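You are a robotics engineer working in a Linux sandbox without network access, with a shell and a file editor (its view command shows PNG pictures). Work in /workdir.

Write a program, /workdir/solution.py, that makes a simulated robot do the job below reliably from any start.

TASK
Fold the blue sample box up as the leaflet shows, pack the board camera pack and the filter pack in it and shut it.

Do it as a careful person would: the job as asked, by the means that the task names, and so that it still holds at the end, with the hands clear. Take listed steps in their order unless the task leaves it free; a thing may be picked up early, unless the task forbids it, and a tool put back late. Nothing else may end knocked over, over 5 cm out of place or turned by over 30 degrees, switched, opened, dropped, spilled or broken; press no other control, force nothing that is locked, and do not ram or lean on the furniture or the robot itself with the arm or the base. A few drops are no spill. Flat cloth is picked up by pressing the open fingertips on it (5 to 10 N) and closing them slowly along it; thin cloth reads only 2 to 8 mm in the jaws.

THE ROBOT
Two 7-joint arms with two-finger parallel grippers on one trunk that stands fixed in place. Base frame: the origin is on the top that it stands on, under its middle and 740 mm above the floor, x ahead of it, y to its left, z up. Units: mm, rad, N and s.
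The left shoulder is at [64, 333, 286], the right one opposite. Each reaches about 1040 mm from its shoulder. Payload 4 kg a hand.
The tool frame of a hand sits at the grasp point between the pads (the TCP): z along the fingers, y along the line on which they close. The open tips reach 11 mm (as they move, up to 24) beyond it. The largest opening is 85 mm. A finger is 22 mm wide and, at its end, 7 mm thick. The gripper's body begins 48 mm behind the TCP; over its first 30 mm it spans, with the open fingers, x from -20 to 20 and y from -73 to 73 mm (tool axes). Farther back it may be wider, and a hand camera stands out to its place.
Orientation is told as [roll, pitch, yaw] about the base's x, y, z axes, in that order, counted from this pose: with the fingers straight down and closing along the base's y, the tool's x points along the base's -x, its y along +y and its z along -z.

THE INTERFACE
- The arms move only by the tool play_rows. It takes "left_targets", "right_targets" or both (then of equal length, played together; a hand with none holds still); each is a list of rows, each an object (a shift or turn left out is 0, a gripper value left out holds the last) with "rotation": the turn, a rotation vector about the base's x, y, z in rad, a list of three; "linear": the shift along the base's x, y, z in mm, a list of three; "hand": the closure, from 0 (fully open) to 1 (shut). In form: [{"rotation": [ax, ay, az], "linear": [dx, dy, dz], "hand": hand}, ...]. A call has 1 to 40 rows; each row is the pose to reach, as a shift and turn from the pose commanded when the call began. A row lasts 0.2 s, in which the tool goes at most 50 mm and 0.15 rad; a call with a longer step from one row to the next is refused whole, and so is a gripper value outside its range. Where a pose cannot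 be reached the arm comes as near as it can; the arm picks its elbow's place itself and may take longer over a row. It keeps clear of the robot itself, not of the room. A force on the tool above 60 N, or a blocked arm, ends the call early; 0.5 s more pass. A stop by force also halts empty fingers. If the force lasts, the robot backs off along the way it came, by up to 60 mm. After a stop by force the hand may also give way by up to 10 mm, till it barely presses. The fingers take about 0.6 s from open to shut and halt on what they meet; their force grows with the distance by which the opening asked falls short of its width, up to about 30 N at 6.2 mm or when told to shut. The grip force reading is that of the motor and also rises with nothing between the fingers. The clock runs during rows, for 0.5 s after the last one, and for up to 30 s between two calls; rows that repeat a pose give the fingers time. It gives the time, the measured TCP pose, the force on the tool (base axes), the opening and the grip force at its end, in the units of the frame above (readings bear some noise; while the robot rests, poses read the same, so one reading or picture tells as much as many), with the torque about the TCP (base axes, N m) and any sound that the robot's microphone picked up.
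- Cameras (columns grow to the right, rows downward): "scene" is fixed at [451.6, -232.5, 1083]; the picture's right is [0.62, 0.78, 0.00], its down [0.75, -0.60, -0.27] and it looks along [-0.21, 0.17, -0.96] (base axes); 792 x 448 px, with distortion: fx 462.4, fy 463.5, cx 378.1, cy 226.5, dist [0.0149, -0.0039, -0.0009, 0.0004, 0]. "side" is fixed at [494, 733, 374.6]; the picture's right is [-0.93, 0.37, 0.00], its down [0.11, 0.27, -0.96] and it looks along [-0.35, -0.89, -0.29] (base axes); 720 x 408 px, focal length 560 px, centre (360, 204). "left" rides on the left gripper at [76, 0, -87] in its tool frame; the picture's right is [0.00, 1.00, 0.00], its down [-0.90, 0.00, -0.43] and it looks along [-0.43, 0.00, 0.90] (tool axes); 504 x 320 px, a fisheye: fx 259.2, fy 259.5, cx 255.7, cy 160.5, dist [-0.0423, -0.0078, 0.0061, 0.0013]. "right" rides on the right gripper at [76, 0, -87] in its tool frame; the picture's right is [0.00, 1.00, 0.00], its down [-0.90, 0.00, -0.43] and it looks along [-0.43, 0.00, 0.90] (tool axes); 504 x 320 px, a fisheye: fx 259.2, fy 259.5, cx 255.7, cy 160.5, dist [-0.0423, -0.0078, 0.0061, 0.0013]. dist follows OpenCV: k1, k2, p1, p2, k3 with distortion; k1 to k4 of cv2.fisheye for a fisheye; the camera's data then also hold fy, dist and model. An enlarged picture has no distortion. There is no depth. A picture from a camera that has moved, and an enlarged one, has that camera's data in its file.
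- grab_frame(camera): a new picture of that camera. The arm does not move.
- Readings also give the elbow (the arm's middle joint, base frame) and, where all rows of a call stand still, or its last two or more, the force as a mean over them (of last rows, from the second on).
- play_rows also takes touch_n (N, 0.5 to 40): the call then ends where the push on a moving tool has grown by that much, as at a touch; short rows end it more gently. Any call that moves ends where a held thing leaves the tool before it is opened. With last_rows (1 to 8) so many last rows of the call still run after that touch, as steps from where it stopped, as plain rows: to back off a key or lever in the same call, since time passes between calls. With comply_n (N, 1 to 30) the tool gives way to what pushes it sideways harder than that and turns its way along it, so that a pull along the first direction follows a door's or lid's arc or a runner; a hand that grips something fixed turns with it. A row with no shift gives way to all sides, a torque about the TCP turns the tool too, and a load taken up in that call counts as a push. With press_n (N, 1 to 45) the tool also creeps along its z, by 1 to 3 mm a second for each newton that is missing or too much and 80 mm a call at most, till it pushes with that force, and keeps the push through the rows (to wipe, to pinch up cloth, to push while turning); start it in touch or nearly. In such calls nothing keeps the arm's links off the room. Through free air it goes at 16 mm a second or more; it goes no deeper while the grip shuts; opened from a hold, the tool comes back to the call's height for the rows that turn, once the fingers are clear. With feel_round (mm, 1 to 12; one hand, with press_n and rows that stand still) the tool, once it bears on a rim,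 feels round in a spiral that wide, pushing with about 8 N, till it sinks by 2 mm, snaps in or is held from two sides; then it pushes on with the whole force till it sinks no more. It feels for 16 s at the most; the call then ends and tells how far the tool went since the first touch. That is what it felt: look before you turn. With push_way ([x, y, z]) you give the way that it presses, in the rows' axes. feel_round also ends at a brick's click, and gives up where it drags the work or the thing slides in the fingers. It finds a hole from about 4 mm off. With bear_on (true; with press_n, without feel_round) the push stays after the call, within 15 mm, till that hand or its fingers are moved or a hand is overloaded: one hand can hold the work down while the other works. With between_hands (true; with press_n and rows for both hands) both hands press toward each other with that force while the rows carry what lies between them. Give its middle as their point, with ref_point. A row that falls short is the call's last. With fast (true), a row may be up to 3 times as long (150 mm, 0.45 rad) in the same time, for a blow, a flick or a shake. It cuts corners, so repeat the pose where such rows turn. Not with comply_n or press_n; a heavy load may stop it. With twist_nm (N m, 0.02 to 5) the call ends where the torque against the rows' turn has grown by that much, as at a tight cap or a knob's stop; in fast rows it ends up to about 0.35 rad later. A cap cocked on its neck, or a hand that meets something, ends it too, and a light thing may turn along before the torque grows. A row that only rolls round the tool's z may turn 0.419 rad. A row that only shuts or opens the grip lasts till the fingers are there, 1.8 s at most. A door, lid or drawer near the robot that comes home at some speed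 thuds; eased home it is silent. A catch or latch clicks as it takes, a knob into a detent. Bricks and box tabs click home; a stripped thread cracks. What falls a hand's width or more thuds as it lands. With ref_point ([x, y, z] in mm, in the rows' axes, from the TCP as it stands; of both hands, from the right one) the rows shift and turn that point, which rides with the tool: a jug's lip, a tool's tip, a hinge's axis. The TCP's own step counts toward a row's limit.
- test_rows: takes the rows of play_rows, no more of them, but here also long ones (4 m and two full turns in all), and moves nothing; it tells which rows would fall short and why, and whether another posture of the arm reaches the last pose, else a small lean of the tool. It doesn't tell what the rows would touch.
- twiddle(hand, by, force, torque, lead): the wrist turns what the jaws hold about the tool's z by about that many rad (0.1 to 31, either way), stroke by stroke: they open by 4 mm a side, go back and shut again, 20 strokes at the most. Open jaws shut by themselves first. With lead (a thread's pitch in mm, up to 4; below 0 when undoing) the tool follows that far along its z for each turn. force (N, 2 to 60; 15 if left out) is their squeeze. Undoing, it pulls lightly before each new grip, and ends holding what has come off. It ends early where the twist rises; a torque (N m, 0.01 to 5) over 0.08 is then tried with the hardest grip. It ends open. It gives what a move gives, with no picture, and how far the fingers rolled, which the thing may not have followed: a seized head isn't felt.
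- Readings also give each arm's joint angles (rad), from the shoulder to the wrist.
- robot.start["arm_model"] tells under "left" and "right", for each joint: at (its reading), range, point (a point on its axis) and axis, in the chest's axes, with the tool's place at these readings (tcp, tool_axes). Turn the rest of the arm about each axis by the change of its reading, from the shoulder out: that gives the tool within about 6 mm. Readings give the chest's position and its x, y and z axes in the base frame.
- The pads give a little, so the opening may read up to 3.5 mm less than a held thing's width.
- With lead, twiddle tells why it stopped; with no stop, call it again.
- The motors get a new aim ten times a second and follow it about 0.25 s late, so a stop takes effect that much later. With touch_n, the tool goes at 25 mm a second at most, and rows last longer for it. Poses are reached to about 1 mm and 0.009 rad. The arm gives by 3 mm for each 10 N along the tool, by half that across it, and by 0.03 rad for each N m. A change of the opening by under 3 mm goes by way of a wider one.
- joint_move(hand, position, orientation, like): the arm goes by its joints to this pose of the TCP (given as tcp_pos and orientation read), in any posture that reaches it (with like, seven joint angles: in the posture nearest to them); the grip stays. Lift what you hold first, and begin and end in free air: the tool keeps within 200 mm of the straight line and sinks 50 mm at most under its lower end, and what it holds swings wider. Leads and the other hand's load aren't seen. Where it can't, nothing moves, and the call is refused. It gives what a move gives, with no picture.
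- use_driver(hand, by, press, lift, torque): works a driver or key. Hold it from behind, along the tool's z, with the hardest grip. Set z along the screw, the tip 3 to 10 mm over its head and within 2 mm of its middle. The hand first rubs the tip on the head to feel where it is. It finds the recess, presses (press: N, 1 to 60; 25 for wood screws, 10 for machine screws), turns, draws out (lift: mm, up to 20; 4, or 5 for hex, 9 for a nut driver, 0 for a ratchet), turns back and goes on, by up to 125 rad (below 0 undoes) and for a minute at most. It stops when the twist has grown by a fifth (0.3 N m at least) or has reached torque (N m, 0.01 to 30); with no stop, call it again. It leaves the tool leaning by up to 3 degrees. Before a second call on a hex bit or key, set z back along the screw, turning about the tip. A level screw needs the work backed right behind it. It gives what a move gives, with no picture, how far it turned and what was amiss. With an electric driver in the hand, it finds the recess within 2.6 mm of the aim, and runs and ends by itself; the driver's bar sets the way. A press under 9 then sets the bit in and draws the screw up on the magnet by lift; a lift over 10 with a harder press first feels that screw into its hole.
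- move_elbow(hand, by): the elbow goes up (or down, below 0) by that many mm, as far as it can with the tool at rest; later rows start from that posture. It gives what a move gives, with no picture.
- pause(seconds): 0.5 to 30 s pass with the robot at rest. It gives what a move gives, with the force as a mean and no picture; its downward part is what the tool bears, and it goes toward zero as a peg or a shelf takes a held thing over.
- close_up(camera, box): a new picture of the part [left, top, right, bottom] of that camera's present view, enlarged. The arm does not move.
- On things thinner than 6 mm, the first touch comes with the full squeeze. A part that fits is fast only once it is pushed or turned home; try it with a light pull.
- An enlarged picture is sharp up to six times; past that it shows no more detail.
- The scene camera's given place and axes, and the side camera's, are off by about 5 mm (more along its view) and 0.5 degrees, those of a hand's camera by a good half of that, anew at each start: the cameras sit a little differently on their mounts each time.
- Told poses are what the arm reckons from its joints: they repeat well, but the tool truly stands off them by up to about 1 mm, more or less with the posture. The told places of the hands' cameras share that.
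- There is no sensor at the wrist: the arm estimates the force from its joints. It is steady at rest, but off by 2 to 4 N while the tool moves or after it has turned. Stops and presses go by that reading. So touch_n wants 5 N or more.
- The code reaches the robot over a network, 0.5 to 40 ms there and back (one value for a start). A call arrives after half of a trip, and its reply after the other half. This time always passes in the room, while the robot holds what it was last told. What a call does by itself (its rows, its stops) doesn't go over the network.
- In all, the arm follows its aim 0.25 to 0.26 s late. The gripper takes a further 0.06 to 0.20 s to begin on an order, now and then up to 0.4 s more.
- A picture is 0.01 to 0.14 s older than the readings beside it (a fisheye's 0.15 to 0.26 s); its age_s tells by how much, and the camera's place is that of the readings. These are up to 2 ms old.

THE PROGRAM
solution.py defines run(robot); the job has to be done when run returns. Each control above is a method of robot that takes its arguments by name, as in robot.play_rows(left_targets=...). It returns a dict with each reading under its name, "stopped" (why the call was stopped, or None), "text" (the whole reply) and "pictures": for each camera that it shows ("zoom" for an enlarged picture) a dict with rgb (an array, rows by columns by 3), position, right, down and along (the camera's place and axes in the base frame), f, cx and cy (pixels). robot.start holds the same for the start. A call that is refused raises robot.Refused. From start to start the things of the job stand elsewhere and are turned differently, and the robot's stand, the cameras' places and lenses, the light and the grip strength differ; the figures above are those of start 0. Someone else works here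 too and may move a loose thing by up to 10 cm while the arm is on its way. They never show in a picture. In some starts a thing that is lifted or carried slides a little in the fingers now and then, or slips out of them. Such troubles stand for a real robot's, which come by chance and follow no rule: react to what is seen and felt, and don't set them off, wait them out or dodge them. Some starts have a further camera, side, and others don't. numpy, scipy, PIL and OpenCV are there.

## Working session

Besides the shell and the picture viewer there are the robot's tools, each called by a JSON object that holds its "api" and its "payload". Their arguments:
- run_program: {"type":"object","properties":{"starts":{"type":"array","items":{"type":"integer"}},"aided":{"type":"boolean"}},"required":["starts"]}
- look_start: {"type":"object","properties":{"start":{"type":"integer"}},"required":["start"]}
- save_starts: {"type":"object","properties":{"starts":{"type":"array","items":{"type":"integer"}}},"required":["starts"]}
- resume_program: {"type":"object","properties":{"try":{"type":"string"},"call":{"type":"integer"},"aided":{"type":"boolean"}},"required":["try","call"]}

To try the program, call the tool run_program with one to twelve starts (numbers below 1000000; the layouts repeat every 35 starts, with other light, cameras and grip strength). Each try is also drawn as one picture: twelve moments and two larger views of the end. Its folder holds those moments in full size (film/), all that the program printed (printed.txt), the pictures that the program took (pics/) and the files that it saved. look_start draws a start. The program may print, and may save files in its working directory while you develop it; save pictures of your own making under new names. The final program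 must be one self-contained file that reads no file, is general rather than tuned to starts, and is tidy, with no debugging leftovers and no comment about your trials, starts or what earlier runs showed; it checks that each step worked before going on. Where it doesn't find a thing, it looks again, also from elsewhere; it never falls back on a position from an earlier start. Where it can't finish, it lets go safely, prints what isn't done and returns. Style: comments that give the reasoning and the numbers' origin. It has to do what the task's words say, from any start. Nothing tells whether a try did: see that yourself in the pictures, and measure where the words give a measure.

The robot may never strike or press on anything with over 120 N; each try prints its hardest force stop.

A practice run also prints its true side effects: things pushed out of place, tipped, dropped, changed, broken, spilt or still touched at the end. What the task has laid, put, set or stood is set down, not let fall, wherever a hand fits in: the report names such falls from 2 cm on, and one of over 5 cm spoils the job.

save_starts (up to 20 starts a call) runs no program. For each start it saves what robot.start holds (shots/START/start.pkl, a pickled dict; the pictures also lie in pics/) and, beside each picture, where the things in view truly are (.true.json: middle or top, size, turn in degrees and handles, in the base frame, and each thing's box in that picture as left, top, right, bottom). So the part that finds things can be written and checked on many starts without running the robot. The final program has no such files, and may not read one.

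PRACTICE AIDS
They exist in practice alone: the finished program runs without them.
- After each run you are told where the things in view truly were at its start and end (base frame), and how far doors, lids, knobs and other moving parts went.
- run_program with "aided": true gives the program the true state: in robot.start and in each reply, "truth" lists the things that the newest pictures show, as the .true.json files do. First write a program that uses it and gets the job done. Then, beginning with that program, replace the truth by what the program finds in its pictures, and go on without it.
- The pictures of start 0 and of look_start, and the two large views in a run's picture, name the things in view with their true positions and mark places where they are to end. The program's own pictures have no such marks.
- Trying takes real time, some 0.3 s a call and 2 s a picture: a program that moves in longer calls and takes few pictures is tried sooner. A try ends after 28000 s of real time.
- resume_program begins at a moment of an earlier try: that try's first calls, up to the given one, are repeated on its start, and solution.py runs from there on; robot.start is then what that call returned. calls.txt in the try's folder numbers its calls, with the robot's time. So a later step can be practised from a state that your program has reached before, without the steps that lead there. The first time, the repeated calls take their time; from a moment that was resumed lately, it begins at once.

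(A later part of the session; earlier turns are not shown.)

{"api": "run_program", "payload": {"starts": [731,735,736,737,738,739,740,741,742,743,744,745]}}

```text
start 731: the program ran to its end; ended at 1029 s after 508 calls; force stops 0; side effects: none; picture: runs/064_start731/film.png
truly, at the start (base frame, mm): blue sample box middle [31.0, 161.0, 2.0], turned -72.0 degrees; board camera pack middle [157.0, 450.0, 10.0], turned -127.0 degrees; blue sample box inside top [34.0, 162.0, 3.0], turned -72.0 degrees; filter pack middle [-3.0, -113.0, 9.0], turned -123.0 degrees; leaflet middle [423.0, 115.0, 133.0], turned -86.0 degrees; blue sample box right lid wing middle [221.0, 118.0, 2.0], turned to 0.0 degrees (shut 90.0, open 0.0); blue sample box tuck flap middle [265.0, 236.0, 2.0], turned to -0.0 degrees (shut 90.0, open 0.0); blue sample box right back ear middle [143.0, 83.0, 2.0], turned to 0.0 degrees (shut 90.0, open 0.0); blue sample box lid middle [190.0, 212.0, 2.0], turned to -0.0 degrees (shut 90.0, open 0.0); blue sample box back wall middle [111.0, 187.0, 2.0], turned to -0.0 degrees (shut 90.0, open 0.0); blue sample box right inner wall middle [87.0, -16.0, 2.0], turned to 0.0 degrees (shut 90.0, open 0.0); blue sample box right wall top middle [77.0, 16.0, 2.0], turned to 0.0 degrees (shut 90.0, open 0.0); blue sample box right outer wall middle [67.0, 48.0, 2.0], turned to -0.0 degrees (shut 90.0, open 0.0); blue sample box left lid wing middle [160.0, 307.0, 2.0], turned to 0.0 degrees (shut 90.0, open 0.0)
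truly, at the end (base frame, mm): blue sample box middle [267.0, 40.0, 2.0], turned 90.0 degrees; blue sample box inside top [263.0, 40.0, 3.0], turned 90.0 degrees; filter pack middle [261.0, 7.0, 12.0], turned 0.0 degrees; leaflet middle [452.0, 120.0, 133.0], turned -87.0 degrees; blue sample box right wall top middle [267.0, 125.0, 63.0], turned to 89.1 degrees (shut 90.0, open 0.0); blue sample box right front ear middle [298.0, 125.0, 31.0], turned to 89.5 degrees (shut 90.0, open 0.0); blue sample box right outer wall middle [267.0, 129.0, 32.0], turned to 89.5 degrees (shut 90.0, open 0.0); blue sample box right inner wall middle [267.0, 121.0, 33.0], turned to 90.3 degrees (shut 90.0, open 0.0); blue sample box right lid wing middle [266.0, 116.0, 38.0], turned to 93.2 degrees (shut 90.0, open 0.0); blue sample box right back ear middle [237.0, 125.0, 30.0], turned to 89.5 degrees (shut 90.0, open 0.0); blue sample box left wall top middle [267.0, -45.0, 62.0], turned to 91.7 degrees (shut 90.0, open 0.0); blue sample box lid middle [267.0, 40.0, 60.0], turned to 91.1 degrees (shut 90.0, open 0.0); blue sample box left front ear middle [298.0, -45.0, 31.0], turned to 89.5 degrees (shut 90.0, open 0.0); blue sample box front wall middle [321.0, 40.0, 32.0], turned to 89.1 degrees (shut 90.0, open 0.0); blue sample box tuck flap middle [318.0, 40.0, 31.0], turned to 88.5 degrees (shut 90.0, open 0.0); blue sample box left outer wall middle [267.0, -48.0, 32.0], turned to 89.6 degrees (shut 90.0, open 0.0)
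truly, parts that move: blue sample box right lid wing turns from 90 (shut) to 0 (open) degrees: 0 at the start, -0.7 to 158.9 on the way, 93.2 at the end; blue sample box tuck flap turns from 90 (shut) to 0 (open) degrees: -0 at the start, -0 to 110.2 on the way, 88.5 at the end; blue sample box right back ear turns from 90 (shut) to 0 (open) degrees: 0 at the start, -42.5 to 143.2 on the way, 89.5 at the end; blue sample box lid turns from 90 (shut) to 0 (open) degrees: -0 at the start, -2.8 to 91.1 on the way, 91.1 at the end; blue sample box back wall turns from 90 (shut) to 0 (open) degrees: -0 at the start, -0 to 152.1 on the way, 86.7 at the end; blue sample box right inner wall turns from 90 (shut) to 0 (open) degrees: 0 at the start, -0.1 to 109.5 on the way, 90.3 at the end; blue sample box right wall top turns from 90 (shut) to 0 (open) degrees: 0 at the start, 0 to 95.5 on the way, 89.1 at the end; blue sample box right outer wall turns from 90 (shut) to 0 (open) degrees: -0 at the start, -0.1 to 90.4 on the way, 89.5 at the end
Setback: the left hand lost its hold
Setback: the left hand did not get hold of a wall of the box
The box is folded, packed and shut.

start 735: the program ran to its end; ended at 713 s after 340 calls; force stops 0; side effects: none; picture: runs/064_start735/film.png
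truly, at the start (base frame, mm): blue sample box middle [169.0, -107.0, 2.0], turned 96.0 degrees; board camera pack middle [215.0, -410.0, 10.0], turned -5.0 degrees; blue sample box inside top [165.0, -108.0, 3.0], turned 96.0 degrees; filter pack middle [93.0, 232.0, 9.0], turned -19.0 degrees; blue sample box front wall middle [253.0, -99.0, 2.0], turned to 0.0 degrees (shut 90.0, open 0.0); blue sample box left inner wall middle [188.0, -293.0, 2.0], turned to 0.0 degrees (shut 90.0, open 0.0); blue sample box left front ear middle [262.0, -207.0, 2.0], turned to -0.0 degrees (shut 90.0, open 0.0); blue sample box left wall top middle [184.0, -260.0, 2.0], turned to 0.0 degrees (shut 90.0, open 0.0); blue sample box right front ear middle [240.0, 9.0, 2.0], turned to -0.0 degrees (shut 90.0, open 0.0); blue sample box left outer wall middle [181.0, -226.0, 2.0], turned to -0.0 degrees (shut 90.0, open 0.0)
truly, at the end (base frame, mm): blue sample box middle [266.0, 39.0, 2.0], turned 90.0 degrees; board camera pack middle [262.0, 82.0, 13.0], turned -1.0 degrees; blue sample box inside top [262.0, 39.0, 3.0], turned 90.0 degrees; filter pack middle [259.0, 10.0, 12.0], turned 0.0 degrees; blue sample box right wall top middle [266.0, 124.0, 63.0], turned to 90.3 degrees (shut 90.0, open 0.0); blue sample box right front ear middle [296.0, 124.0, 31.0], turned to 89.5 degrees (shut 90.0, open 0.0); blue sample box right outer wall middle [266.0, 128.0, 32.0], turned to 89.5 degrees (shut 90.0, open 0.0); blue sample box right inner wall middle [266.0, 120.0, 33.0], turned to 89.1 degrees (shut 90.0, open 0.0); blue sample box right lid wing middle [265.0, 115.0, 38.0], turned to 92.4 degrees (shut 90.0, open 0.0); blue sample box right back ear middle [236.0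, 124.0, 30.0], turned to 89.5 degrees (shut 90.0, open 0.0); blue sample box left wall top middle [266.0, -46.0, 62.0], turned to 91.8 degrees (shut 90.0, open 0.0); blue sample box lid middle [265.0, 39.0, 60.0], turned to 91.3 degrees (shut 90.0, open 0.0); blue sample box left front ear middle [296.0, -46.0, 31.0], turned to 89.5 degrees (shut 90.0, open 0.0); blue sample box left outer wall middle [266.0, -49.0, 32.0], turned to 89.6 degrees (shut 90.0, open 0.0); blue sample box front wall middle [320.0, 39.0, 32.0], turned to 89.1 degrees (shut 90.0, open 0.0); blue sample box tuck flap middle [317.0, 39.0, 31.0], turned to 88.3 degrees (shut 90.0, open 0.0)
truly, parts that move: blue sample box front wall turns from 90 (shut) to 0 (open) degrees: 0 at the start, -8.3 to 145.9 on the way, 89.1 at the end; blue sample box left inner wall turns from 90 (shut) to 0 (open) degrees: 0 at the start, 0 to 110.3 on the way, 87.5 at the end; blue sample box left front ear turns from 90 (shut) to 0 (open) degrees: -0 at the start, -21 to 148.3 on the way, 89.5 at the end; blue sample box left wall top turns from 90 (shut) to 0 (open) degrees: 0 at the start, -0.3 to 98.1 on the way, 91.8 at the end; blue sample box right front ear turns from 90 (shut) to 0 (open) degrees: -0 at the start, -21 to 147.4 on the way, 89.5 at the end; blue sample box left outer wall turns from 90 (shut) to 0 (open) degrees: -0 at the start, -0.8 to 90.4 on the way, 89.6 at the end; blue sample box left back ear turns from 90 (shut) to 0 (open) degrees: 0 at the start, -39.3 to 144.3 on the way, 89.5 at the end; blue sample box right inner wall turns from 90 (shut) to 0 (open) degrees: 0 at the start, 0 to 109.7 on the way, 89.1 at the end
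The box is folded, packed and shut.

start 736: the program ran to its end; ended at 788 s after 379 calls; force stops 0; side effects: none; picture: runs/064_start736/film.png
truly, at the start (base frame, mm): blue sample box middle [246.0, -209.0, 2.0], turned 82.0 degrees; board camera pack middle [184.0, -546.0, 10.0], turned 66.0 degrees; blue sample box inside top [242.0, -209.0, 3.0], turned 82.0 degrees; filter pack middle [288.0, 59.0, 9.0], turned 60.0 degrees; blue sample box right front ear middle [344.0, -113.0, 2.0], turned to -0.0 degrees (shut 90.0, open 0.0); blue sample box right inner wall middle [272.0, -25.0, 2.0], turned to 0.0 degrees (shut 90.0, open 0.0); blue sample box right wall top middle [267.0, -58.0, 2.0], turned to 0.0 degrees (shut 90.0, open 0.0); blue sample box right outer wall middle [263.0, -92.0, 2.0], turned to -0.0 degrees (shut 90.0, open 0.0); blue sample box front wall middle [330.0, -221.0, 2.0], turned to 0.0 degrees (shut 90.0, open 0.0); blue sample box right back ear middle [179.0, -90.0, 2.0], turned to 0.0 degrees (shut 90.0, open 0.0); blue sample box back wall middle [162.0, -198.0, 2.0], turned to -0.0 degrees (shut 90.0, open 0.0); blue sample box right lid wing middle [94.0, -88.0, 2.0], turned to 0.0 degrees (shut 90.0, open 0.0)
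truly, at the end (base frame, mm): blue sample box middle [269.0, 36.0, 2.0], turned 90.0 degrees; board camera pack middle [263.0, 79.0, 13.0], turned -176.0 degrees; blue sample box inside top [265.0, 36.0, 3.0], turned 90.0 degrees; filter pack middle [265.0, 6.0, 12.0], turned 1.0 degrees; blue sample box right wall top middle [268.0, 122.0, 63.0], turned to 89.2 degrees (shut 90.0, open 0.0); blue sample box right front ear middle [299.0, 122.0, 31.0], turned to 89.5 degrees (shut 90.0, open 0.0); blue sample box right outer wall middle [268.0, 125.0, 32.0], turned to 89.5 degrees (shut 90.0, open 0.0); blue sample box right inner wall middle [268.0, 118.0, 33.0], turned to 90.2 degrees (shut 90.0, open 0.0); blue sample box right lid wing middle [267.0, 113.0, 38.0], turned to 91.7 degrees (shut 90.0, open 0.0); blue sample box right back ear middle [239.0, 121.0, 30.0], turned to 89.5 degrees (shut 90.0, open 0.0); blue sample box left wall top middle [269.0, -49.0, 62.0], turned to 91.8 degrees (shut 90.0, open 0.0); blue sample box left front ear middle [300.0, -49.0, 31.0], turned to 89.5 degrees (shut 90.0, open 0.0); blue sample box left outer wall middle [269.0, -52.0, 32.0], turned to 89.6 degrees (shut 90.0, open 0.0); blue sample box lid middle [268.0, 36.0, 60.0], turned to 91.3 degrees (shut 90.0, open 0.0); blue sample box left inner wall middle [269.0, -45.0, 32.0], turned to 87.5 degrees (shut 90.0, open 0.0); blue sample box front wall middle [323.0, 37.0, 32.0], turned to 89.1 degrees (shut 90.0, open 0.0)
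truly, parts that move: blue sample box right front ear turns from 90 (shut) to 0 (open) degrees: -0 at the start, -18.5 to 148.8 on the way, 89.5 at the end; blue sample box right inner wall turns from 90 (shut) to 0 (open) degrees: 0 at the start, 0 to 109.5 on the way, 90.2 at the end; blue sample box right wall top turns from 90 (shut) to 0 (open) degrees: 0 at the start, -0.1 to 93.3 on the way, 89.2 at the end; blue sample box right outer wall turns from 90 (shut) to 0 (open) degrees: -0 at the start, -0.1 to 90.4 on the way, 89.5 at the end; blue sample box front wall turns from 90 (shut) to 0 (open) degrees: 0 at the start, -8.1 to 144.9 on the way, 89.1 at the end; blue sample box right back ear turns from 90 (shut) to 0 (open) degrees: 0 at the start, -38.8 to 143.4 on the way, 89.5 at the end; blue sample box back wall turns from 90 (shut) to 0 (open) degrees: -0 at the start, -0 to 151.1 on the way, 86.8 at the end; blue sample box right lid wing turns from 90 (shut) to 0 (open) degrees: 0 at the start, 0 to 156.3 on the way, 91.7 at the end
The box is folded, packed and shut.

start 737: the program ran to its end; ended at 913 s after 437 calls; force stops 0; side effects: none; picture: runs/064_start737/film.png
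truly, at the start (base frame, mm): blue sample box middle [41.0, 155.0, 2.0], turned -90.0 degrees; board camera pack middle [130.0, 540.0, 10.0], turned -53.0 degrees; blue sample box inside top [45.0, 155.0, 3.0], turned -90.0 degrees; filter pack middle [107.0, -147.0, 9.0], turned -130.0 degrees; leaflet middle [466.0, 82.0, 133.0], turned -95.0 degrees; blue sample box tuck flap middle [288.0, 155.0, 2.0], turned to -0.0 degrees (shut 90.0, open 0.0); blue sample box right lid wing middle [209.0, 56.0, 2.0], turned to 0.0 degrees (shut 90.0, open 0.0); blue sample box lid middle [209.0, 155.0, 2.0], turned to -0.0 degrees (shut 90.0, open 0.0); blue sample box right back ear middle [124.0, 46.0, 2.0], turned to 0.0 degrees (shut 90.0, open 0.0); blue sample box back wall middle [126.0, 155.0, 2.0], turned to -0.0 degrees (shut 90.0, open 0.0); blue sample box left lid wing middle [209.0, 254.0, 2.0], turned to 0.0 degrees (shut 90.0, open 0.0)
truly, at the end (base frame, mm): blue sample box middle [267.0, 40.0, 2.0], turned 90.0 degrees; board camera pack middle [263.0, 80.0, 13.0], turned 2.0 degrees; blue sample box inside top [263.0, 40.0, 3.0], turned 90.0 degrees; filter pack middle [264.0, 9.0, 12.0], turned -179.0 degrees; blue sample box right wall top middle [267.0, 125.0, 63.0], turned to 85.8 degrees (shut 90.0, open 0.0); blue sample box right front ear middle [298.0, 125.0, 31.0], turned to 89.5 degrees (shut 90.0, open 0.0); blue sample box right outer wall middle [267.0, 128.0, 32.0], turned to 89.6 degrees (shut 90.0, open 0.0); blue sample box right inner wall middle [267.0, 121.0, 33.0], turned to 93.5 degrees (shut 90.0, open 0.0); blue sample box right lid wing middle [266.0, 116.0, 38.0], turned to 93.3 degrees (shut 90.0, open 0.0); blue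 sample box right back ear middle [237.0, 125.0, 30.0], turned to 89.5 degrees (shut 90.0, open 0.0); leaflet middle [467.0, 82.0, 133.0], turned -95.0 degrees; blue sample box left wall top middle [268.0, -45.0, 62.0], turned to 91.1 degrees (shut 90.0, open 0.0); blue sample box lid middle [267.0, 40.0, 60.0], turned to 91.3 degrees (shut 90.0, open 0.0); blue sample box front wall middle [322.0, 40.0, 32.0], turned to 89.1 degrees (shut 90.0, open 0.0); blue sample box left front ear middle [298.0, -45.0, 31.0], turned to 89.5 degrees (shut 90.0, open 0.0); blue sample box tuck flap middle [319.0, 40.0, 31.0], turned to 88.3 degrees (shut 90.0, open 0.0)
truly, parts that move: blue sample box tuck flap turns from 90 (shut) to 0 (open) degrees: -0 at the start, -0 to 112.2 on the way, 88.3 at the end; blue sample box right lid wing turns from 90 (shut) to 0 (open) degrees: 0 at the start, -0.3 to 159.2 on the way, 93.3 at the end; blue sample box lid turns from 90 (shut) to 0 (open) degrees: -0 at the start, -2.5 to 91.3 on the way, 91.3 at the end; blue sample box right back ear turns from 90 (shut) to 0 (open) degrees: 0 at the start, -39.7 to 141.6 on the way, 89.5 at the end; blue sample box back wall turns from 90 (shut) to 0 (open) degrees: -0 at the start, -0 to 151.3 on the way, 86 at the end; blue sample box left lid wing turns from 90 (shut) to 0 (open) degrees: 0 at the start, -0.4 to 156.6 on the way, 92 at the end; blue sample box left back ear turns from 90 (shut) to 0 (open) degrees: 0 at the start, -39.7 to 140.4 on the way, 89.5 at the end; blue sample box left inner wall turns from 90 (shut) to 0 (open) degrees: 0 at the start, -0.1 to 109.4 on the way, 88.2 at the end
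Setback: the left hand did not get hold of the board camera pack
The box is folded, packed and shut.

start 738: the program ran to its end; ended at 718 s after 343 calls; force stops 0; side effects: none; picture: runs/064_start738/film.png
truly, at the start (base frame, mm): blue sample box middle [255.0, -78.0, 2.0], turned 108.0 degrees; board camera pack middle [253.0, -407.0, 10.0], turned -130.0 degrees; blue sample box inside top [251.0, -79.0, 3.0], turned 108.0 degrees; filter pack middle [290.0, 231.0, 9.0], turned -64.0 degrees; blue sample box right front ear middle [301.0, 51.0, 2.0], turned to -0.0 degrees (shut 90.0, open 0.0); blue sample box front wall middle [335.0, -53.0, 2.0], turned to 0.0 degrees (shut 90.0, open 0.0); blue sample box left front ear middle [367.0, -156.0, 2.0], turned to -0.0 degrees (shut 90.0, open 0.0); blue sample box right outer wall middle [219.0, 35.0, 2.0], turned to -0.0 degrees (shut 90.0, open 0.0); blue sample box left inner wall middle [312.0, -255.0, 2.0], turned to 0.0 degrees (shut 90.0, open 0.0); blue sample box right wall top middle [208.0, 67.0, 2.0], turned to 0.0 degrees (shut 90.0, open 0.0); blue sample box right inner wall middle [198.0, 99.0, 2.0], turned to 0.0 degrees (shut 90.0, open 0.0); blue sample box left wall top middle [301.0, -224.0, 2.0], turned to 0.0 degrees (shut 90.0, open 0.0); blue sample box left outer wall middle [291.0, -192.0, 2.0], turned to -0.0 degrees (shut 90.0, open 0.0); blue sample box right back ear middle [143.0, 0.0, 2.0], turned to 0.0 degrees (shut 90.0, open 0.0); blue sample box left back ear middle [209.0, -207.0, 2.0], turned to 0.0 degrees (shut 90.0, open 0.0); blue sample box back wall middle [174.0, -104.0, 2.0], turned to -0.0 degrees (shut 90.0, open 0.0)
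truly, at the end (base frame, mm): blue sample box middle [265.0, 39.0, 2.0], turned 90.0 degrees; board camera pack middle [260.0, 81.0, 13.0], turned -178.0 degrees; blue sample box inside top [261.0, 39.0, 3.0], turned 90.0 degrees; filter pack middle [259.0, 10.0, 12.0], turned 1.0 degrees; blue sample box right wall top middle [266.0, 124.0, 63.0], turned to 89.5 degrees (shut 90.0, open 0.0); blue sample box right front ear middle [296.0, 124.0, 31.0], turned to 89.5 degrees (shut 90.0, open 0.0); blue sample box right outer wall middle [266.0, 127.0, 32.0], turned to 89.5 degrees (shut 90.0, open 0.0); blue sample box right inner wall middle [266.0, 120.0, 33.0], turned to 89.9 degrees (shut 90.0, open 0.0); blue sample box right lid wing middle [265.0, 115.0, 38.0], turned to 92.4 degrees (shut 90.0, open 0.0); blue sample box right back ear middle [236.0, 124.0, 30.0], turned to 89.5 degrees (shut 90.0, open 0.0); blue sample box left wall top middle [265.0, -46.0, 62.0], turned to 92.3 degrees (shut 90.0, open 0.0); blue sample box lid middle [265.0, 39.0, 60.0], turned to 91.3 degrees (shut 90.0, open 0.0); blue sample box left front ear middle [296.0, -46.0, 31.0], turned to 89.5 degrees (shut 90.0, open 0.0); blue sample box front wall middle [320.0, 39.0, 32.0], turned to 89.1 degrees (shut 90.0, open 0.0); blue sample box tuck flap middle [317.0, 39.0, 31.0], turned to 88.3 degrees (shut 90.0, open 0.0); blue sample box left outer wall middle [265.0, -50.0, 32.0], turned to 89.6 degrees (shut 90.0, open 0.0)
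truly, parts that move: blue sample box right front ear turns from 90 (shut) to 0 (open) degrees: -0 at the start, -22.2 to 147.7 on the way, 89.5 at the end; blue sample box front wall turns from 90 (shut) to 0 (open) degrees: 0 at the start, -9.1 to 146.3 on the way, 89.1 at the end; blue sample box left front ear turns from 90 (shut) to 0 (open) degrees: -0 at the start, -22.2 to 149.3 on the way, 89.5 at the end; blue sample box right outer wall turns from 90 (shut) to 0 (open) degrees: -0 at the start, -0.4 to 90.4 on the way, 89.5 at the end; blue sample box left inner wall turns from 90 (shut) to 0 (open) degrees: 0 at the start, 0 to 109.3 on the way, 87.1 at the end; blue sample box right wall top turns from 90 (shut) to 0 (open) degrees: 0 at the start, -0.1 to 93.2 on the way, 89.5 at the end; blue sample box right inner wall turns from 90 (shut) to 0 (open) degrees: 0 at the start, 0 to 109.3 on the way, 89.9 at the end; blue sample box left wall top turns from 90 (shut) to 0 (open) degrees: 0 at the start, -0.3 to 98.4 on the way, 92.3 at the end
The box is folded, packed and shut.

start 739: the program ran to its end; ended at 764 s after 368 calls; force stops 0; side effects: none; picture: runs/064_start739/film.png
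truly, at the start (base frame, mm): blue sample box middle [184.0, 39.0, 2.0], turned 61.0 degrees; board camera pack middle [287.0, -353.0, 10.0], turned 63.0 degrees; blue sample box inside top [181.0, 41.0, 3.0], turned 61.0 degrees; filter pack middle [280.0, 334.0, 9.0], turned -78.0 degrees; blue sample box front wall middle [258.0, -1.0, 2.0], turned to 0.0 degrees (shut 90.0, open 0.0); blue sample box left front ear middle [205.0, -96.0, 2.0], turned to -0.0 degrees (shut 90.0, open 0.0); blue sample box right front ear middle [309.0, 95.0, 2.0], turned to -0.0 degrees (shut 90.0, open 0.0); blue sample box right inner wall middle [274.0, 202.0, 2.0], turned to 0.0 degrees (shut 90.0, open 0.0); blue sample box right wall top middle [258.0, 173.0, 2.0], turned to 0.0 degrees (shut 90.0, open 0.0); blue sample box right outer wall middle [241.0, 144.0, 2.0], turned to -0.0 degrees (shut 90.0, open 0.0); blue sample box left outer wall middle [127.0, -65.0, 2.0], turned to -0.0 degrees (shut 90.0, open 0.0); blue sample box left wall top middle [111.0, -95.0, 2.0], turned to 0.0 degrees (shut 90.0, open 0.0); blue sample box left inner wall middle [95.0, -124.0, 2.0], turned to 0.0 degrees (shut 90.0, open 0.0)
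truly, at the end (base frame, mm): blue sample box middle [266.0, 38.0, 2.0], turned 90.0 degrees; board camera pack middle [262.0, 81.0, 13.0], turned 2.0 degrees; blue sample box inside top [262.0, 38.0, 3.0], turned 90.0 degrees; filter pack middle [260.0, 10.0, 12.0], turned 0.0 degrees; blue sample box right wall top middle [267.0, 124.0, 63.0], turned to 90.0 degrees (shut 90.0, open 0.0); blue sample box right front ear middle [297.0, 123.0, 31.0], turned to 89.5 degrees (shut 90.0, open 0.0); blue sample box right outer wall middle [267.0, 127.0, 32.0], turned to 89.5 degrees (shut 90.0, open 0.0); blue sample box right inner wall middle [267.0, 120.0, 33.0], turned to 89.3 degrees (shut 90.0, open 0.0); blue sample box right lid wing middle [263.0, 114.0, 38.0], turned to 93.1 degrees (shut 90.0, open 0.0); blue sample box right back ear middle [236.0, 124.0, 31.0], turned to 89.5 degrees (shut 90.0, open 0.0); blue sample box left wall top middle [265.0, -47.0, 62.0], turned to 92.0 degrees (shut 90.0, open 0.0); blue sample box lid middle [263.0, 38.0, 60.0], turned to 94.0 degrees (shut 90.0, open 0.0); blue sample box left front ear middle [296.0, -47.0, 31.0], turned to 89.5 degrees (shut 90.0, open 0.0); blue sample box left outer wall middle [265.0, -50.0, 32.0], turned to 89.5 degrees (shut 90.0, open 0.0); blue sample box front wall middle [320.0, 38.0, 32.0], turned to 89.7 degrees (shut 90.0, open 0.0); blue sample box tuck flap middle [316.0, 38.0, 31.0], turned to 85.3 degrees (shut 90.0, open 0.0)
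truly, parts that move: blue sample box front wall turns from 90 (shut) to 0 (open) degrees: 0 at the start, -8.3 to 147.2 on the way, 89.7 at the end; blue sample box left front ear turns from 90 (shut) to 0 (open) degrees: -0 at the start, -24.7 to 149.8 on the way, 89.5 at the end; blue sample box right front ear turns from 90 (shut) to 0 (open) degrees: -0 at the start, -24.7 to 148.4 on the way, 89.5 at the end; blue sample box right inner wall turns from 90 (shut) to 0 (open) degrees: 0 at the start, 0 to 109.3 on the way, 89.3 at the end; blue sample box right wall top turns from 90 (shut) to 0 (open) degrees: 0 at the start, 0 to 92.8 on the way, 90 at the end; blue sample box right outer wall turns from 90 (shut) to 0 (open) degrees: -0 at the start, -0.3 to 90.4 on the way, 89.5 at the end; blue sample box left outer wall turns from 90 (shut) to 0 (open) degrees: -0 at the start, -0.9 to 90.4 on the way, 89.5 at the end; blue sample box left wall top turns from 90 (shut) to 0 (open) degrees: 0 at the start, -0.3 to 97.9 on the way, 92 at the end
The box is folded, packed and shut.

start 740: the program ran to its end; ended at 735 s after 351 calls; force stops 0; side effects: none; picture: runs/064_start740/film.png
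truly, at the start (base frame, mm): blue sample box middle [217.0, -13.0, 2.0], turned 111.0 degrees; board camera pack middle [181.0, -289.0, 10.0], turned -172.0 degrees; blue sample box inside top [213.0, -14.0, 3.0], turned 111.0 degrees; filter pack middle [180.0, 337.0, 9.0], turned -45.0 degrees; blue sample box left front ear middle [333.0, -86.0, 2.0], turned to -0.0 degrees (shut 90.0, open 0.0); blue sample box left inner wall middle [282.0, -187.0, 2.0], turned to 0.0 degrees (shut 90.0, open 0.0); blue sample box right front ear middle [257.0, 118.0, 2.0], turned to -0.0 degrees (shut 90.0, open 0.0); blue sample box left wall top middle [270.0, -156.0, 2.0], turned to 0.0 degrees (shut 90.0, open 0.0); blue sample box left outer wall middle [259.0, -124.0, 2.0], turned to -0.0 degrees (shut 90.0, open 0.0); blue sample box front wall middle [296.0, 17.0, 2.0], turned to 0.0 degrees (shut 90.0, open 0.0); blue sample box right outer wall middle [175.0, 99.0, 2.0], turned to -0.0 degrees (shut 90.0, open 0.0); blue sample box right wall top middle [163.0, 130.0, 2.0], turned to 0.0 degrees (shut 90.0, open 0.0); blue sample box right inner wall middle [152.0, 162.0, 2.0], turned to 0.0 degrees (shut 90.0, open 0.0); blue sample box left back ear middle [177.0, -144.0, 2.0], turned to 0.0 degrees (shut 90.0, open 0.0); blue sample box right back ear middle [101.0, 60.0, 2.0], turned to 0.0 degrees (shut 90.0, open 0.0)
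truly, at the end (base frame, mm): blue sample box middle [268.0, 39.0, 2.0], turned 90.0 degrees; board camera pack middle [262.0, 81.0, 13.0], turned -178.0 degrees; blue sample box inside top [264.0, 39.0, 3.0], turned 90.0 degrees; filter pack middle [262.0, 10.0, 12.0], turned 1.0 degrees; blue sample box right wall top middle [268.0, 124.0, 63.0], turned to 88.5 degrees (shut 90.0, open 0.0); blue sample box right front ear middle [298.0, 124.0, 31.0], turned to 89.5 degrees (shut 90.0, open 0.0); blue sample box right outer wall middle [268.0, 128.0, 32.0], turned to 89.5 degrees (shut 90.0, open 0.0); blue sample box right inner wall middle [268.0, 121.0, 33.0], turned to 90.8 degrees (shut 90.0, open 0.0); blue sample box right lid wing middle [267.0, 115.0, 38.0], turned to 92.2 degrees (shut 90.0, open 0.0); blue sample box right back ear middle [238.0, 124.0, 30.0], turned to 89.5 degrees (shut 90.0, open 0.0); blue sample box left wall top middle [268.0, -46.0, 62.0], turned to 91.8 degrees (shut 90.0, open 0.0); blue sample box lid middle [268.0, 39.0, 60.0], turned to 91.3 degrees (shut 90.0, open 0.0); blue sample box left front ear middle [299.0, -46.0, 31.0], turned to 89.5 degrees (shut 90.0, open 0.0); blue sample box left outer wall middle [268.0, -49.0, 32.0], turned to 89.6 degrees (shut 90.0, open 0.0); blue sample box front wall middle [322.0, 39.0, 32.0], turned to 89.1 degrees (shut 90.0, open 0.0); blue sample box tuck flap middle [319.0, 39.0, 31.0], turned to 88.3 degrees (shut 90.0, open 0.0)
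truly, parts that move: blue sample box left front ear turns from 90 (shut) to 0 (open) degrees: -0 at the start, -19.3 to 146.9 on the way, 89.5 at the end; blue sample box left inner wall turns from 90 (shut) to 0 (open) degrees: 0 at the start, 0 to 109.6 on the way, 87.5 at the end; blue sample box right front ear turns from 90 (shut) to 0 (open) degrees: -0 at the start, -19.3 to 146.6 on the way, 89.5 at the end; blue sample box left wall top turns from 90 (shut) to 0 (open) degrees: 0 at the start, -0.2 to 98.7 on the way, 91.8 at the end; blue sample box left outer wall turns from 90 (shut) to 0 (open) degrees: -0 at the start, -0.9 to 90.4 on the way, 89.6 at the end; blue sample box front wall turns from 90 (shut) to 0 (open) degrees: 0 at the start, -8.9 to 145.2 on the way, 89.1 at the end; blue sample box right outer wall turns from 90 (shut) to 0 (open) degrees: -0 at the start, -0.3 to 90.4 on the way, 89.5 at the end; blue sample box right wall top turns from 90 (shut) to 0 (open) degrees: 0 at the start, 0 to 94.3 on the way, 88.5 at the end
Setback: the right hand lost its hold
The box is folded, packed and shut.

start 741: the program ran to its end; ended at 768 s after 369 calls; force stops 0; side effects: none; picture: runs/064_start741/film.png
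truly, at the start (base frame, mm): blue sample box middle [192.0, 81.0, 2.0], turned 113.0 degrees; board camera pack middle [175.0, -230.0, 10.0], turned -21.0 degrees; blue sample box inside top [189.0, 79.0, 3.0], turned 113.0 degrees; filter pack middle [216.0, 314.0, 9.0], turned -22.0 degrees; blue sample box left front ear middle [312.0, 14.0, 2.0], turned to -0.0 degrees (shut 90.0, open 0.0); blue sample box left inner wall middle [266.0, -90.0, 2.0], turned to 0.0 degrees (shut 90.0, open 0.0); blue sample box left wall top middle [253.0, -60.0, 2.0], turned to 0.0 degrees (shut 90.0, open 0.0); blue sample box left outer wall middle [239.0, -29.0, 2.0], turned to -0.0 degrees (shut 90.0, open 0.0); blue sample box front wall middle [270.0, 114.0, 2.0], turned to 0.0 degrees (shut 90.0, open 0.0); blue sample box left back ear middle [159.0, -52.0, 2.0], turned to 0.0 degrees (shut 90.0, open 0.0); blue sample box back wall middle [115.0, 47.0, 2.0], turned to -0.0 degrees (shut 90.0, open 0.0); blue sample box right front ear middle [226.0, 213.0, 2.0], turned to -0.0 degrees (shut 90.0, open 0.0); blue sample box left lid wing middle [78.0, -77.0, 2.0], turned to 0.0 degrees (shut 90.0, open 0.0); blue sample box right outer wall middle [145.0, 190.0, 2.0], turned to -0.0 degrees (shut 90.0, open 0.0)
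truly, at the end (base frame, mm): blue sample box middle [266.0, 39.0, 2.0], turned 90.0 degrees; board camera pack middle [261.0, 83.0, 13.0], turned -1.0 degrees; blue sample box inside top [262.0, 39.0, 3.0], turned 90.0 degrees; filter pack middle [260.0, 11.0, 12.0], turned -1.0 degrees; blue sample box right wall top middle [266.0, 125.0, 63.0], turned to 87.8 degrees (shut 90.0, open 0.0); blue sample box right front ear middle [297.0, 124.0, 31.0], turned to 89.5 degrees (shut 90.0, open 0.0); blue sample box right outer wall middle [266.0, 128.0, 32.0], turned to 89.5 degrees (shut 90.0, open 0.0); blue sample box right inner wall middle [266.0, 121.0, 33.0], turned to 91.5 degrees (shut 90.0, open 0.0); blue sample box right lid wing middle [265.0, 115.0, 38.0], turned to 92.9 degrees (shut 90.0, open 0.0); blue sample box right back ear middle [237.0, 125.0, 30.0], turned to 89.5 degrees (shut 90.0, open 0.0); blue sample box left wall top middle [265.0, -46.0, 62.0], turned to 91.8 degrees (shut 90.0, open 0.0); blue sample box lid middle [266.0, 39.0, 60.0], turned to 91.3 degrees (shut 90.0, open 0.0); blue sample box left front ear middle [296.0, -46.0, 31.0], turned to 89.5 degrees (shut 90.0, open 0.0); blue sample box front wall middle [320.0, 39.0, 32.0], turned to 89.1 degrees (shut 90.0, open 0.0); blue sample box tuck flap middle [317.0, 39.0, 31.0], turned to 88.3 degrees (shut 90.0, open 0.0); blue sample box left outer wall middle [265.0, -49.0, 32.0], turned to 89.6 degrees (shut 90.0, open 0.0)
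truly, parts that move: blue sample box left front ear turns from 90 (shut) to 0 (open) degrees: -0 at the start, -24 to 148.7 on the way, 89.5 at the end; blue sample box left inner wall turns from 90 (shut) to 0 (open) degrees: 0 at the start, -0.1 to 109.5 on the way, 87.6 at the end; blue sample box left wall top turns from 90 (shut) to 0 (open) degrees: 0 at the start, -0.3 to 96.8 on the way, 91.8 at the end; blue sample box left outer wall turns from 90 (shut) to 0 (open) degrees: -0 at the start, -0.7 to 90.4 on the way, 89.6 at the end; blue sample box front wall turns from 90 (shut) to 0 (open) degrees: 0 at the start, -8.1 to 147 on the way, 89.1 at the end; blue sample box left back ear turns from 90 (shut) to 0 (open) degrees: 0 at the start, -36.8 to 142.5 on the way, 89.5 at the end; blue sample box back wall turns from 90 (shut) to 0 (open) degrees: -0 at the start, -0 to 150.6 on the way, 86 at the end; blue sample box right front ear turns from 90 (shut) to 0 (open) degrees: -0 at the start, -24 to 144.7 on the way, 89.5 at the end
The box is folded, packed and shut.

start 742: the program ran to its end; ended at 778 s after 361 calls; force stops 0; side effects: none; picture: runs/064_start742/film.png
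truly, at the start (base frame, mm): blue sample box middle [235.0, -133.0, 2.0], turned 77.0 degrees; board camera pack middle [159.0, -620.0, 10.0], turned 148.0 degrees; blue sample box inside top [231.0, -132.0, 3.0], turned 77.0 degrees; filter pack middle [151.0, 235.0, 9.0], turned -88.0 degrees; blue sample box right front ear middle [341.0, -46.0, 2.0], turned to -0.0 degrees (shut 90.0, open 0.0); blue sample box front wall middle [317.0, -152.0, 2.0], turned to 0.0 degrees (shut 90.0, open 0.0); blue sample box right outer wall middle [262.0, -17.0, 2.0], turned to -0.0 degrees (shut 90.0, open 0.0); blue sample box right wall top middle [270.0, 16.0, 2.0], turned to 0.0 degrees (shut 90.0, open 0.0); blue sample box right inner wall middle [277.0, 48.0, 2.0], turned to 0.0 degrees (shut 90.0, open 0.0); blue sample box right back ear middle [179.0, -8.0, 2.0], turned to 0.0 degrees (shut 90.0, open 0.0); blue sample box left front ear middle [291.0, -258.0, 2.0], turned to -0.0 degrees (shut 90.0, open 0.0); blue sample box back wall middle [153.0, -114.0, 2.0], turned to -0.0 degrees (shut 90.0, open 0.0); blue sample box left outer wall middle [208.0, -249.0, 2.0], turned to -0.0 degrees (shut 90.0, open 0.0); blue sample box left wall top middle [200.0, -282.0, 2.0], turned to 0.0 degrees (shut 90.0, open 0.0); blue sample box right lid wing middle [94.0, 2.0, 2.0], turned to 0.0 degrees (shut 90.0, open 0.0); blue sample box left back ear middle [129.0, -220.0, 2.0], turned to 0.0 degrees (shut 90.0, open 0.0)
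truly, at the end (base frame, mm): blue sample box middle [266.0, 39.0, 2.0], turned 90.0 degrees; board camera pack middle [259.0, 81.0, 13.0], turned 1.0 degrees; blue sample box inside top [262.0, 39.0, 3.0], turned 90.0 degrees; filter pack middle [260.0, 11.0, 12.0], turned -1.0 degrees; blue sample box right wall top middle [266.0, 124.0, 63.0], turned to 90.8 degrees (shut 90.0, open 0.0); blue sample box right front ear middle [297.0, 124.0, 31.0], turned to 89.5 degrees (shut 90.0, open 0.0); blue sample box right outer wall middle [266.0, 127.0, 32.0], turned to 89.5 degrees (shut 90.0, open 0.0); blue sample box right inner wall middle [266.0, 120.0, 32.0], turned to 88.5 degrees (shut 90.0, open 0.0); blue sample box right lid wing middle [264.0, 114.0, 38.0], turned to 93.3 degrees (shut 90.0, open 0.0); blue sample box right back ear middle [236.0, 124.0, 31.0], turned to 89.5 degrees (shut 90.0, open 0.0); blue sample box left wall top middle [266.0, -47.0, 62.0], turned to 91.8 degrees (shut 90.0, open 0.0); blue sample box lid middle [265.0, 39.0, 60.0], turned to 92.3 degrees (shut 90.0, open 0.0); blue sample box left front ear middle [296.0, -47.0, 31.0], turned to 89.5 degrees (shut 90.0, open 0.0); blue sample box left outer wall middle [266.0, -50.0, 32.0], turned to 89.5 degrees (shut 90.0, open 0.0); blue sample box front wall middle [320.0, 38.0, 32.0], turned to 89.6 degrees (shut 90.0, open 0.0); blue sample box tuck flap middle [317.0, 38.0, 31.0], turned to 87.1 degrees (shut 90.0, open 0.0)
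truly, parts that move: blue sample box right front ear turns from 90 (shut) to 0 (open) degrees: -0 at the start, -20.4 to 148.6 on the way, 89.5 at the end; blue sample box front wall turns from 90 (shut) to 0 (open) degrees: 0 at the start, -8.4 to 145.6 on the way, 89.6 at the end; blue sample box right outer wall turns from 90 (shut) to 0 (open) degrees: -0 at the start, -0.3 to 90.4 on the way, 89.5 at the end; blue sample box right wall top turns from 90 (shut) to 0 (open) degrees: 0 at the start, -0.1 to 93.5 on the way, 90.8 at the end; blue sample box right inner wall turns from 90 (shut) to 0 (open) degrees: 0 at the start, -0.1 to 109.3 on the way, 88.5 at the end; blue sample box right back ear turns from 90 (shut) to 0 (open) degrees: 0 at the start, -41 to 139.9 on the way, 89.5 at the end; blue sample box left front ear turns from 90 (shut) to 0 (open) degrees: -0 at the start, -20.4 to 148.7 on the way, 89.5 at the end; blue sample box back wall turns from 90 (shut) to 0 (open) degrees: -0 at the start, -0 to 151.7 on the way, 86.8 at the end
Setback: a finger of the right hand ran into the board camera pack
The box is folded, packed and shut.

start 743: the program ran to its end; ended at 733 s after 361 calls; force stops 0; side effects: none; picture: runs/064_start743/film.png
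truly, at the start (base frame, mm): blue sample box middle [253.0, 19.0, 2.0], turned 62.0 degrees; board camera pack middle [267.0, -218.0, 10.0], turned 63.0 degrees; blue sample box inside top [250.0, 20.0, 3.0], turned 62.0 degrees; filter pack middle [159.0, 387.0, 9.0], turned -75.0 degrees; blue sample box front wall middle [328.0, -21.0, 2.0], turned to 0.0 degrees (shut 90.0, open 0.0); blue sample box right inner wall middle [341.0, 183.0, 2.0], turned to 0.0 degrees (shut 90.0, open 0.0); blue sample box left front ear middle [276.0, -116.0, 2.0], turned to -0.0 degrees (shut 90.0, open 0.0); blue sample box right wall top middle [325.0, 154.0, 2.0], turned to 0.0 degrees (shut 90.0, open 0.0); blue sample box right front ear middle [378.0, 76.0, 2.0], turned to -0.0 degrees (shut 90.0, open 0.0); blue sample box right outer wall middle [309.0, 124.0, 2.0], turned to -0.0 degrees (shut 90.0, open 0.0); blue sample box left outer wall middle [197.0, -87.0, 2.0], turned to -0.0 degrees (shut 90.0, open 0.0); blue sample box left wall top middle [181.0, -116.0, 2.0], turned to 0.0 degrees (shut 90.0, open 0.0); blue sample box right back ear middle [231.0, 154.0, 2.0], turned to 0.0 degrees (shut 90.0, open 0.0); blue sample box left inner wall middle [166.0, -146.0, 2.0], turned to 0.0 degrees (shut 90.0, open 0.0); blue sample box back wall middle [178.0, 58.0, 2.0], turned to -0.0 degrees (shut 90.0, open 0.0); blue sample box left back ear middle [129.0, -38.0, 2.0], turned to 0.0 degrees (shut 90.0, open 0.0)
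truly, at the end (base frame, mm): blue sample box middle [267.0, 40.0, 2.0], turned 90.0 degrees; board camera pack middle [260.0, 80.0, 13.0], turned 1.0 degrees; blue sample box inside top [263.0, 40.0, 3.0], turned 90.0 degrees; filter pack middle [262.0, 10.0, 12.0], turned 0.0 degrees; blue sample box right wall top middle [267.0, 125.0, 63.0], turned to 90.5 degrees (shut 90.0, open 0.0); blue sample box right front ear middle [297.0, 125.0, 31.0], turned to 89.5 degrees (shut 90.0, open 0.0); blue sample box right outer wall middle [267.0, 129.0, 32.0], turned to 89.5 degrees (shut 90.0, open 0.0); blue sample box right inner wall middle [267.0, 121.0, 33.0], turned to 88.9 degrees (shut 90.0, open 0.0); blue sample box right lid wing middle [266.0, 116.0, 38.0], turned to 92.8 degrees (shut 90.0, open 0.0); blue sample box right back ear middle [237.0, 125.0, 30.0], turned to 89.5 degrees (shut 90.0, open 0.0); blue sample box left wall top middle [267.0, -45.0, 62.0], turned to 91.6 degrees (shut 90.0, open 0.0); blue sample box lid middle [266.0, 40.0, 60.0], turned to 91.3 degrees (shut 90.0, open 0.0); blue sample box left front ear middle [297.0, -45.0, 31.0], turned to 89.5 degrees (shut 90.0, open 0.0); blue sample box front wall middle [321.0, 40.0, 32.0], turned to 89.1 degrees (shut 90.0, open 0.0); blue sample box tuck flap middle [318.0, 40.0, 31.0], turned to 88.3 degrees (shut 90.0, open 0.0); blue sample box left outer wall middle [267.0, -49.0, 32.0], turned to 89.6 degrees (shut 90.0, open 0.0)
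truly, parts that move: blue sample box front wall turns from 90 (shut) to 0 (open) degrees: 0 at the start, -9 to 147 on the way, 89.1 at the end; blue sample box right inner wall turns from 90 (shut) to 0 (open) degrees: 0 at the start, -0.1 to 110.5 on the way, 88.9 at the end; blue sample box left front ear turns from 90 (shut) to 0 (open) degrees: -0 at the start, -24.1 to 147.9 on the way, 89.5 at the end; blue sample box right wall top turns from 90 (shut) to 0 (open) degrees: 0 at the start, 0 to 97.1 on the way, 90.5 at the end; blue sample box right front ear turns from 90 (shut) to 0 (open) degrees: -0 at the start, -24.1 to 150 on the way, 89.5 at the end; blue sample box right outer wall turns from 90 (shut) to 0 (open) degrees: -0 at the start, -0.4 to 90.4 on the way, 89.5 at the end; blue sample box left outer wall turns from 90 (shut) to 0 (open) degrees: -0 at the start, -1.2 to 90.4 on the way, 89.6 at the end; blue sample box left wall top turns from 90 (shut) to 0 (open) degrees: 0 at the start, -0.2 to 98.6 on the way, 91.6 at the end
The box is folded, packed and shut.

start 744: the program ran to its end; ended at 779 s after 410 calls; force stops 0; side effects: none; picture: runs/064_start744/film.png
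truly, at the start (base frame, mm): blue sample box middle [306.0, -145.0, 2.0], turned 93.0 degrees; board camera pack middle [205.0, -430.0, 10.0], turned 144.0 degrees; blue sample box inside top [302.0, -146.0, 3.0], turned 93.0 degrees; filter pack middle [268.0, 149.0, 9.0], turned -35.0 degrees; blue sample box right front ear middle [384.0, -33.0, 2.0], turned to -0.0 degrees (shut 90.0, open 0.0); blue sample box right outer wall middle [300.0, -27.0, 2.0], turned to -0.0 degrees (shut 90.0, open 0.0); blue sample box right wall top middle [299.0, 7.0, 2.0], turned to 0.0 degrees (shut 90.0, open 0.0); blue sample box right inner wall middle [297.0, 41.0, 2.0], turned to 0.0 degrees (shut 90.0, open 0.0); blue sample box front wall middle [390.0, -142.0, 2.0], turned to 0.0 degrees (shut 90.0, open 0.0); blue sample box left inner wall middle [314.0, -331.0, 2.0], turned to 0.0 degrees (shut 90.0, open 0.0); blue sample box right back ear middle [218.0, -41.0, 2.0], turned to 0.0 degrees (shut 90.0, open 0.0); blue sample box left wall top middle [313.0, -298.0, 2.0], turned to 0.0 degrees (shut 90.0, open 0.0); blue sample box left front ear middle [394.0, -250.0, 2.0], turned to -0.0 degrees (shut 90.0, open 0.0); blue sample box back wall middle [221.0, -149.0, 2.0], turned to -0.0 degrees (shut 90.0, open 0.0); blue sample box left outer wall middle [311.0, -264.0, 2.0], turned to -0.0 degrees (shut 90.0, open 0.0); blue sample box right lid wing middle [134.0, -54.0, 2.0], turned to 0.0 degrees (shut 90.0, open 0.0)
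truly, at the end (base frame, mm): blue sample box middle [251.0, 2.0, 2.0], turned 90.0 degrees; board camera pack middle [205.0, -430.0, 10.0], turned 144.0 degrees; blue sample box inside top [247.0, 2.0, 3.0], turned 90.0 degrees; filter pack middle [244.0, 372.0, 9.0], turned 0.0 degrees; blue sample box left inner wall middle [250.0, -185.0, 2.0], turned to 0.1 degrees (shut 90.0, open 0.0); blue sample box right wall top middle [252.0, 128.0, 52.0], turned to 41.8 degrees (shut 90.0, open 0.0); blue sample box left wall top middle [250.0, -151.0, 2.0], turned to -0.1 degrees (shut 90.0, open 0.0); blue sample box right inner wall middle [252.0, 100.0, 65.0], turned to 68.6 degrees (shut 90.0, open 0.0); blue sample box right lid wing middle [184.0, 101.0, 115.0], turned to 1.1 degrees (shut 90.0, open 0.0); blue sample box left lid wing middle [183.0, -97.0, 114.0], turned to 1.0 degrees (shut 90.0, open 0.0); blue sample box right outer wall middle [252.0, 109.0, 25.0], turned to 50.9 degrees (shut 90.0, open 0.0); blue sample box right front ear middle [284.0, 88.0, 32.0], turned to 84.8 degrees (shut 90.0, open 0.0); blue sample box left outer wall middle [251.0, -117.0, 2.0], turned to 0.5 degrees (shut 90.0, open 0.0); blue sample box left front ear middle [283.0, -85.0, 32.0], turned to 86.3 degrees (shut 90.0, open 0.0); blue sample box right back ear middle [218.0, 89.0, 33.0], turned to 84.0 degrees (shut 90.0, open 0.0); blue sample box left back ear middle [216.0, -87.0, 33.0], turned to 81.6 degrees (shut 90.0, open 0.0)
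truly, parts that move: blue sample box right front ear turns from 90 (shut) to 0 (open) degrees: -0 at the start, -21.5 to 145.3 on the way, 84.8 at the end; blue sample box right outer wall turns from 90 (shut) to 0 (open) degrees: -0 at the start, -0.3 to 90.4 on the way, 50.9 at the end; blue sample box right wall top turns from 90 (shut) to 0 (open) degrees: 0 at the start, 0 to 80.5 on the way, 41.8 at the end; blue sample box right inner wall turns from 90 (shut) to 0 (open) degrees: 0 at the start, 0 to 116.5 on the way, 68.6 at the end; blue sample box front wall turns from 90 (shut) to 0 (open) degrees: 0 at the start, -8.6 to 146 on the way, 85.8 at the end; blue sample box left inner wall turns from 90 (shut) to 0 (open) degrees: 0 at the start, -0.1 to 0.3 on the way, 0.1 at the end; blue sample box right back ear turns from 90 (shut) to 0 (open) degrees: 0 at the start, -31.9 to 142.9 on the way, 84 at the end; blue sample box left wall top turns from 90 (shut) to 0 (open) degrees: 0 at the start, -0.3 to 0 on the way, -0.1 at the end
Setback: the left hand did not get hold of the filter pack
Setback: the tabs of a side wall did not click home
Setback: the tabs of a side wall did not click home
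Setback: the tabs of a side wall did not click home
Setback: the tabs of a side wall did not click home
Setback: the tabs of a side wall did not click home
Setback: the tabs of a side wall did not click home
Not done: rolling in the first side wall; rolling in the other side wall; packing the board camera pack; packing the filter pack; folding the lid's first wing; folding its other wing; creasing its tuck; shutting the lid

start 745: the program ran to its end; ended at 739 s after 385 calls; force stops 0; side effects: none; picture: runs/064_start745/film.png
truly, at the start (base frame, mm): blue sample box middle [231.0, -135.0, 2.0], turned 84.0 degrees; board camera pack middle [307.0, -521.0, 10.0], turned 63.0 degrees; blue sample box inside top [227.0, -135.0, 3.0], turned 84.0 degrees; filter pack middle [101.0, 206.0, 9.0], turned 88.0 degrees; blue sample box right front ear middle [325.0, -36.0, 2.0], turned to -0.0 degrees (shut 90.0, open 0.0); blue sample box right outer wall middle [243.0, -17.0, 2.0], turned to -0.0 degrees (shut 90.0, open 0.0); blue sample box front wall middle [315.0, -144.0, 2.0], turned to 0.0 degrees (shut 90.0, open 0.0); blue sample box right wall top middle [247.0, 17.0, 2.0], turned to 0.0 degrees (shut 90.0, open 0.0); blue sample box right inner wall middle [250.0, 50.0, 2.0], turned to 0.0 degrees (shut 90.0, open 0.0); blue sample box right back ear middle [160.0, -19.0, 2.0], turned to 0.0 degrees (shut 90.0, open 0.0); blue sample box left front ear middle [303.0, -252.0, 2.0], turned to -0.0 degrees (shut 90.0, open 0.0); blue sample box back wall middle [147.0, -127.0, 2.0], turned to -0.0 degrees (shut 90.0, open 0.0); blue sample box left outer wall middle [219.0, -254.0, 2.0], turned to -0.0 degrees (shut 90.0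, open 0.0); blue sample box right lid wing middle [74.0, -19.0, 2.0], turned to 0.0 degrees (shut 90.0, open 0.0); blue sample box left wall top middle [216.0, -287.0, 2.0], turned to 0.0 degrees (shut 90.0, open 0.0); blue sample box left back ear middle [138.0, -235.0, 2.0], turned to 0.0 degrees (shut 90.0, open 0.0)
truly, at the end (base frame, mm): blue sample box middle [250.0, 1.0, 2.0], turned 90.0 degrees; board camera pack middle [307.0, -521.0, 10.0], turned 63.0 degrees; blue sample box inside top [246.0, 1.0, 3.0], turned 90.0 degrees; filter pack middle [246.0, 372.0, 9.0], turned 178.0 degrees; blue sample box left inner wall middle [251.0, -185.0, 3.0], turned to 0.0 degrees (shut 90.0, open 0.0); blue sample box right wall top middle [249.0, 136.0, 45.0], turned to 40.2 degrees (shut 90.0, open 0.0); blue sample box right inner wall middle [249.0, 111.0, 63.0], turned to 70.0 degrees (shut 90.0, open 0.0); blue sample box left wall top middle [251.0, -152.0, 2.0], turned to 0.1 degrees (shut 90.0, open 0.0); blue sample box right lid wing middle [181.0, 100.0, 115.0], turned to 1.1 degrees (shut 90.0, open 0.0); blue sample box left lid wing middle [182.0, -98.0, 114.0], turned to 1.0 degrees (shut 90.0, open 0.0); blue sample box right outer wall middle [249.0, 113.0, 22.0], turned to 40.7 degrees (shut 90.0, open 0.0); blue sample box right front ear middle [282.0, 88.0, 32.0], turned to 85.9 degrees (shut 90.0, open 0.0); blue sample box left outer wall middle [250.0, -118.0, 2.0], turned to 0.6 degrees (shut 90.0, open 0.0); blue sample box left front ear middle [283.0, -84.0, 32.0], turned to 87.9 degrees (shut 90.0, open 0.0); blue sample box right back ear middle [215.0, 89.0, 33.0], turned to 83.2 degrees (shut 90.0, open 0.0); blue sample box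 left back ear middle [216.0, -87.0, 33.0], turned to 82.3 degrees (shut 90.0, open 0.0)
truly, parts that move: blue sample box right front ear turns from 90 (shut) to 0 (open) degrees: -0 at the start, -21.1 to 147.1 on the way, 85.9 at the end; blue sample box right outer wall turns from 90 (shut) to 0 (open) degrees: -0 at the start, -0.4 to 90.4 on the way, 40.7 at the end; blue sample box front wall turns from 90 (shut) to 0 (open) degrees: 0 at the start, -8.4 to 145.9 on the way, 85.7 at the end; blue sample box right wall top turns from 90 (shut) to 0 (open) degrees: 0 at the start, 0 to 70.9 on the way, 40.2 at the end; blue sample box right inner wall turns from 90 (shut) to 0 (open) degrees: 0 at the start, 0 to 118.4 on the way, 70 at the end; blue sample box right back ear turns from 90 (shut) to 0 (open) degrees: 0 at the start, -42.5 to 142.3 on the way, 83.2 at the end; blue sample box left front ear turns from 90 (shut) to 0 (open) degrees: -0 at the start, -21.1 to 150.9 on the way, 87.9 at the end; blue sample box back wall turns from 90 (shut) to 0 (open) degrees: -0 at the start, -0.1 to 152.1 on the way, 83 at the end
Setback: the left hand lost its hold
Setback: the right hand lost its hold
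Setback: the tabs of a side wall did not click home
Setback: the tabs of a side wall did not click home
Setback: the tabs of a side wall did not click home
Setback: the tabs of a side wall did not click home
Setback: the tabs of a side wall did not click home
Not done: rolling in the first side wall; rolling in the other side wall; packing the board camera pack; packing the filter pack; folding the lid's first wing; folding its other wing; creasing its tuck; shutting the lid
```

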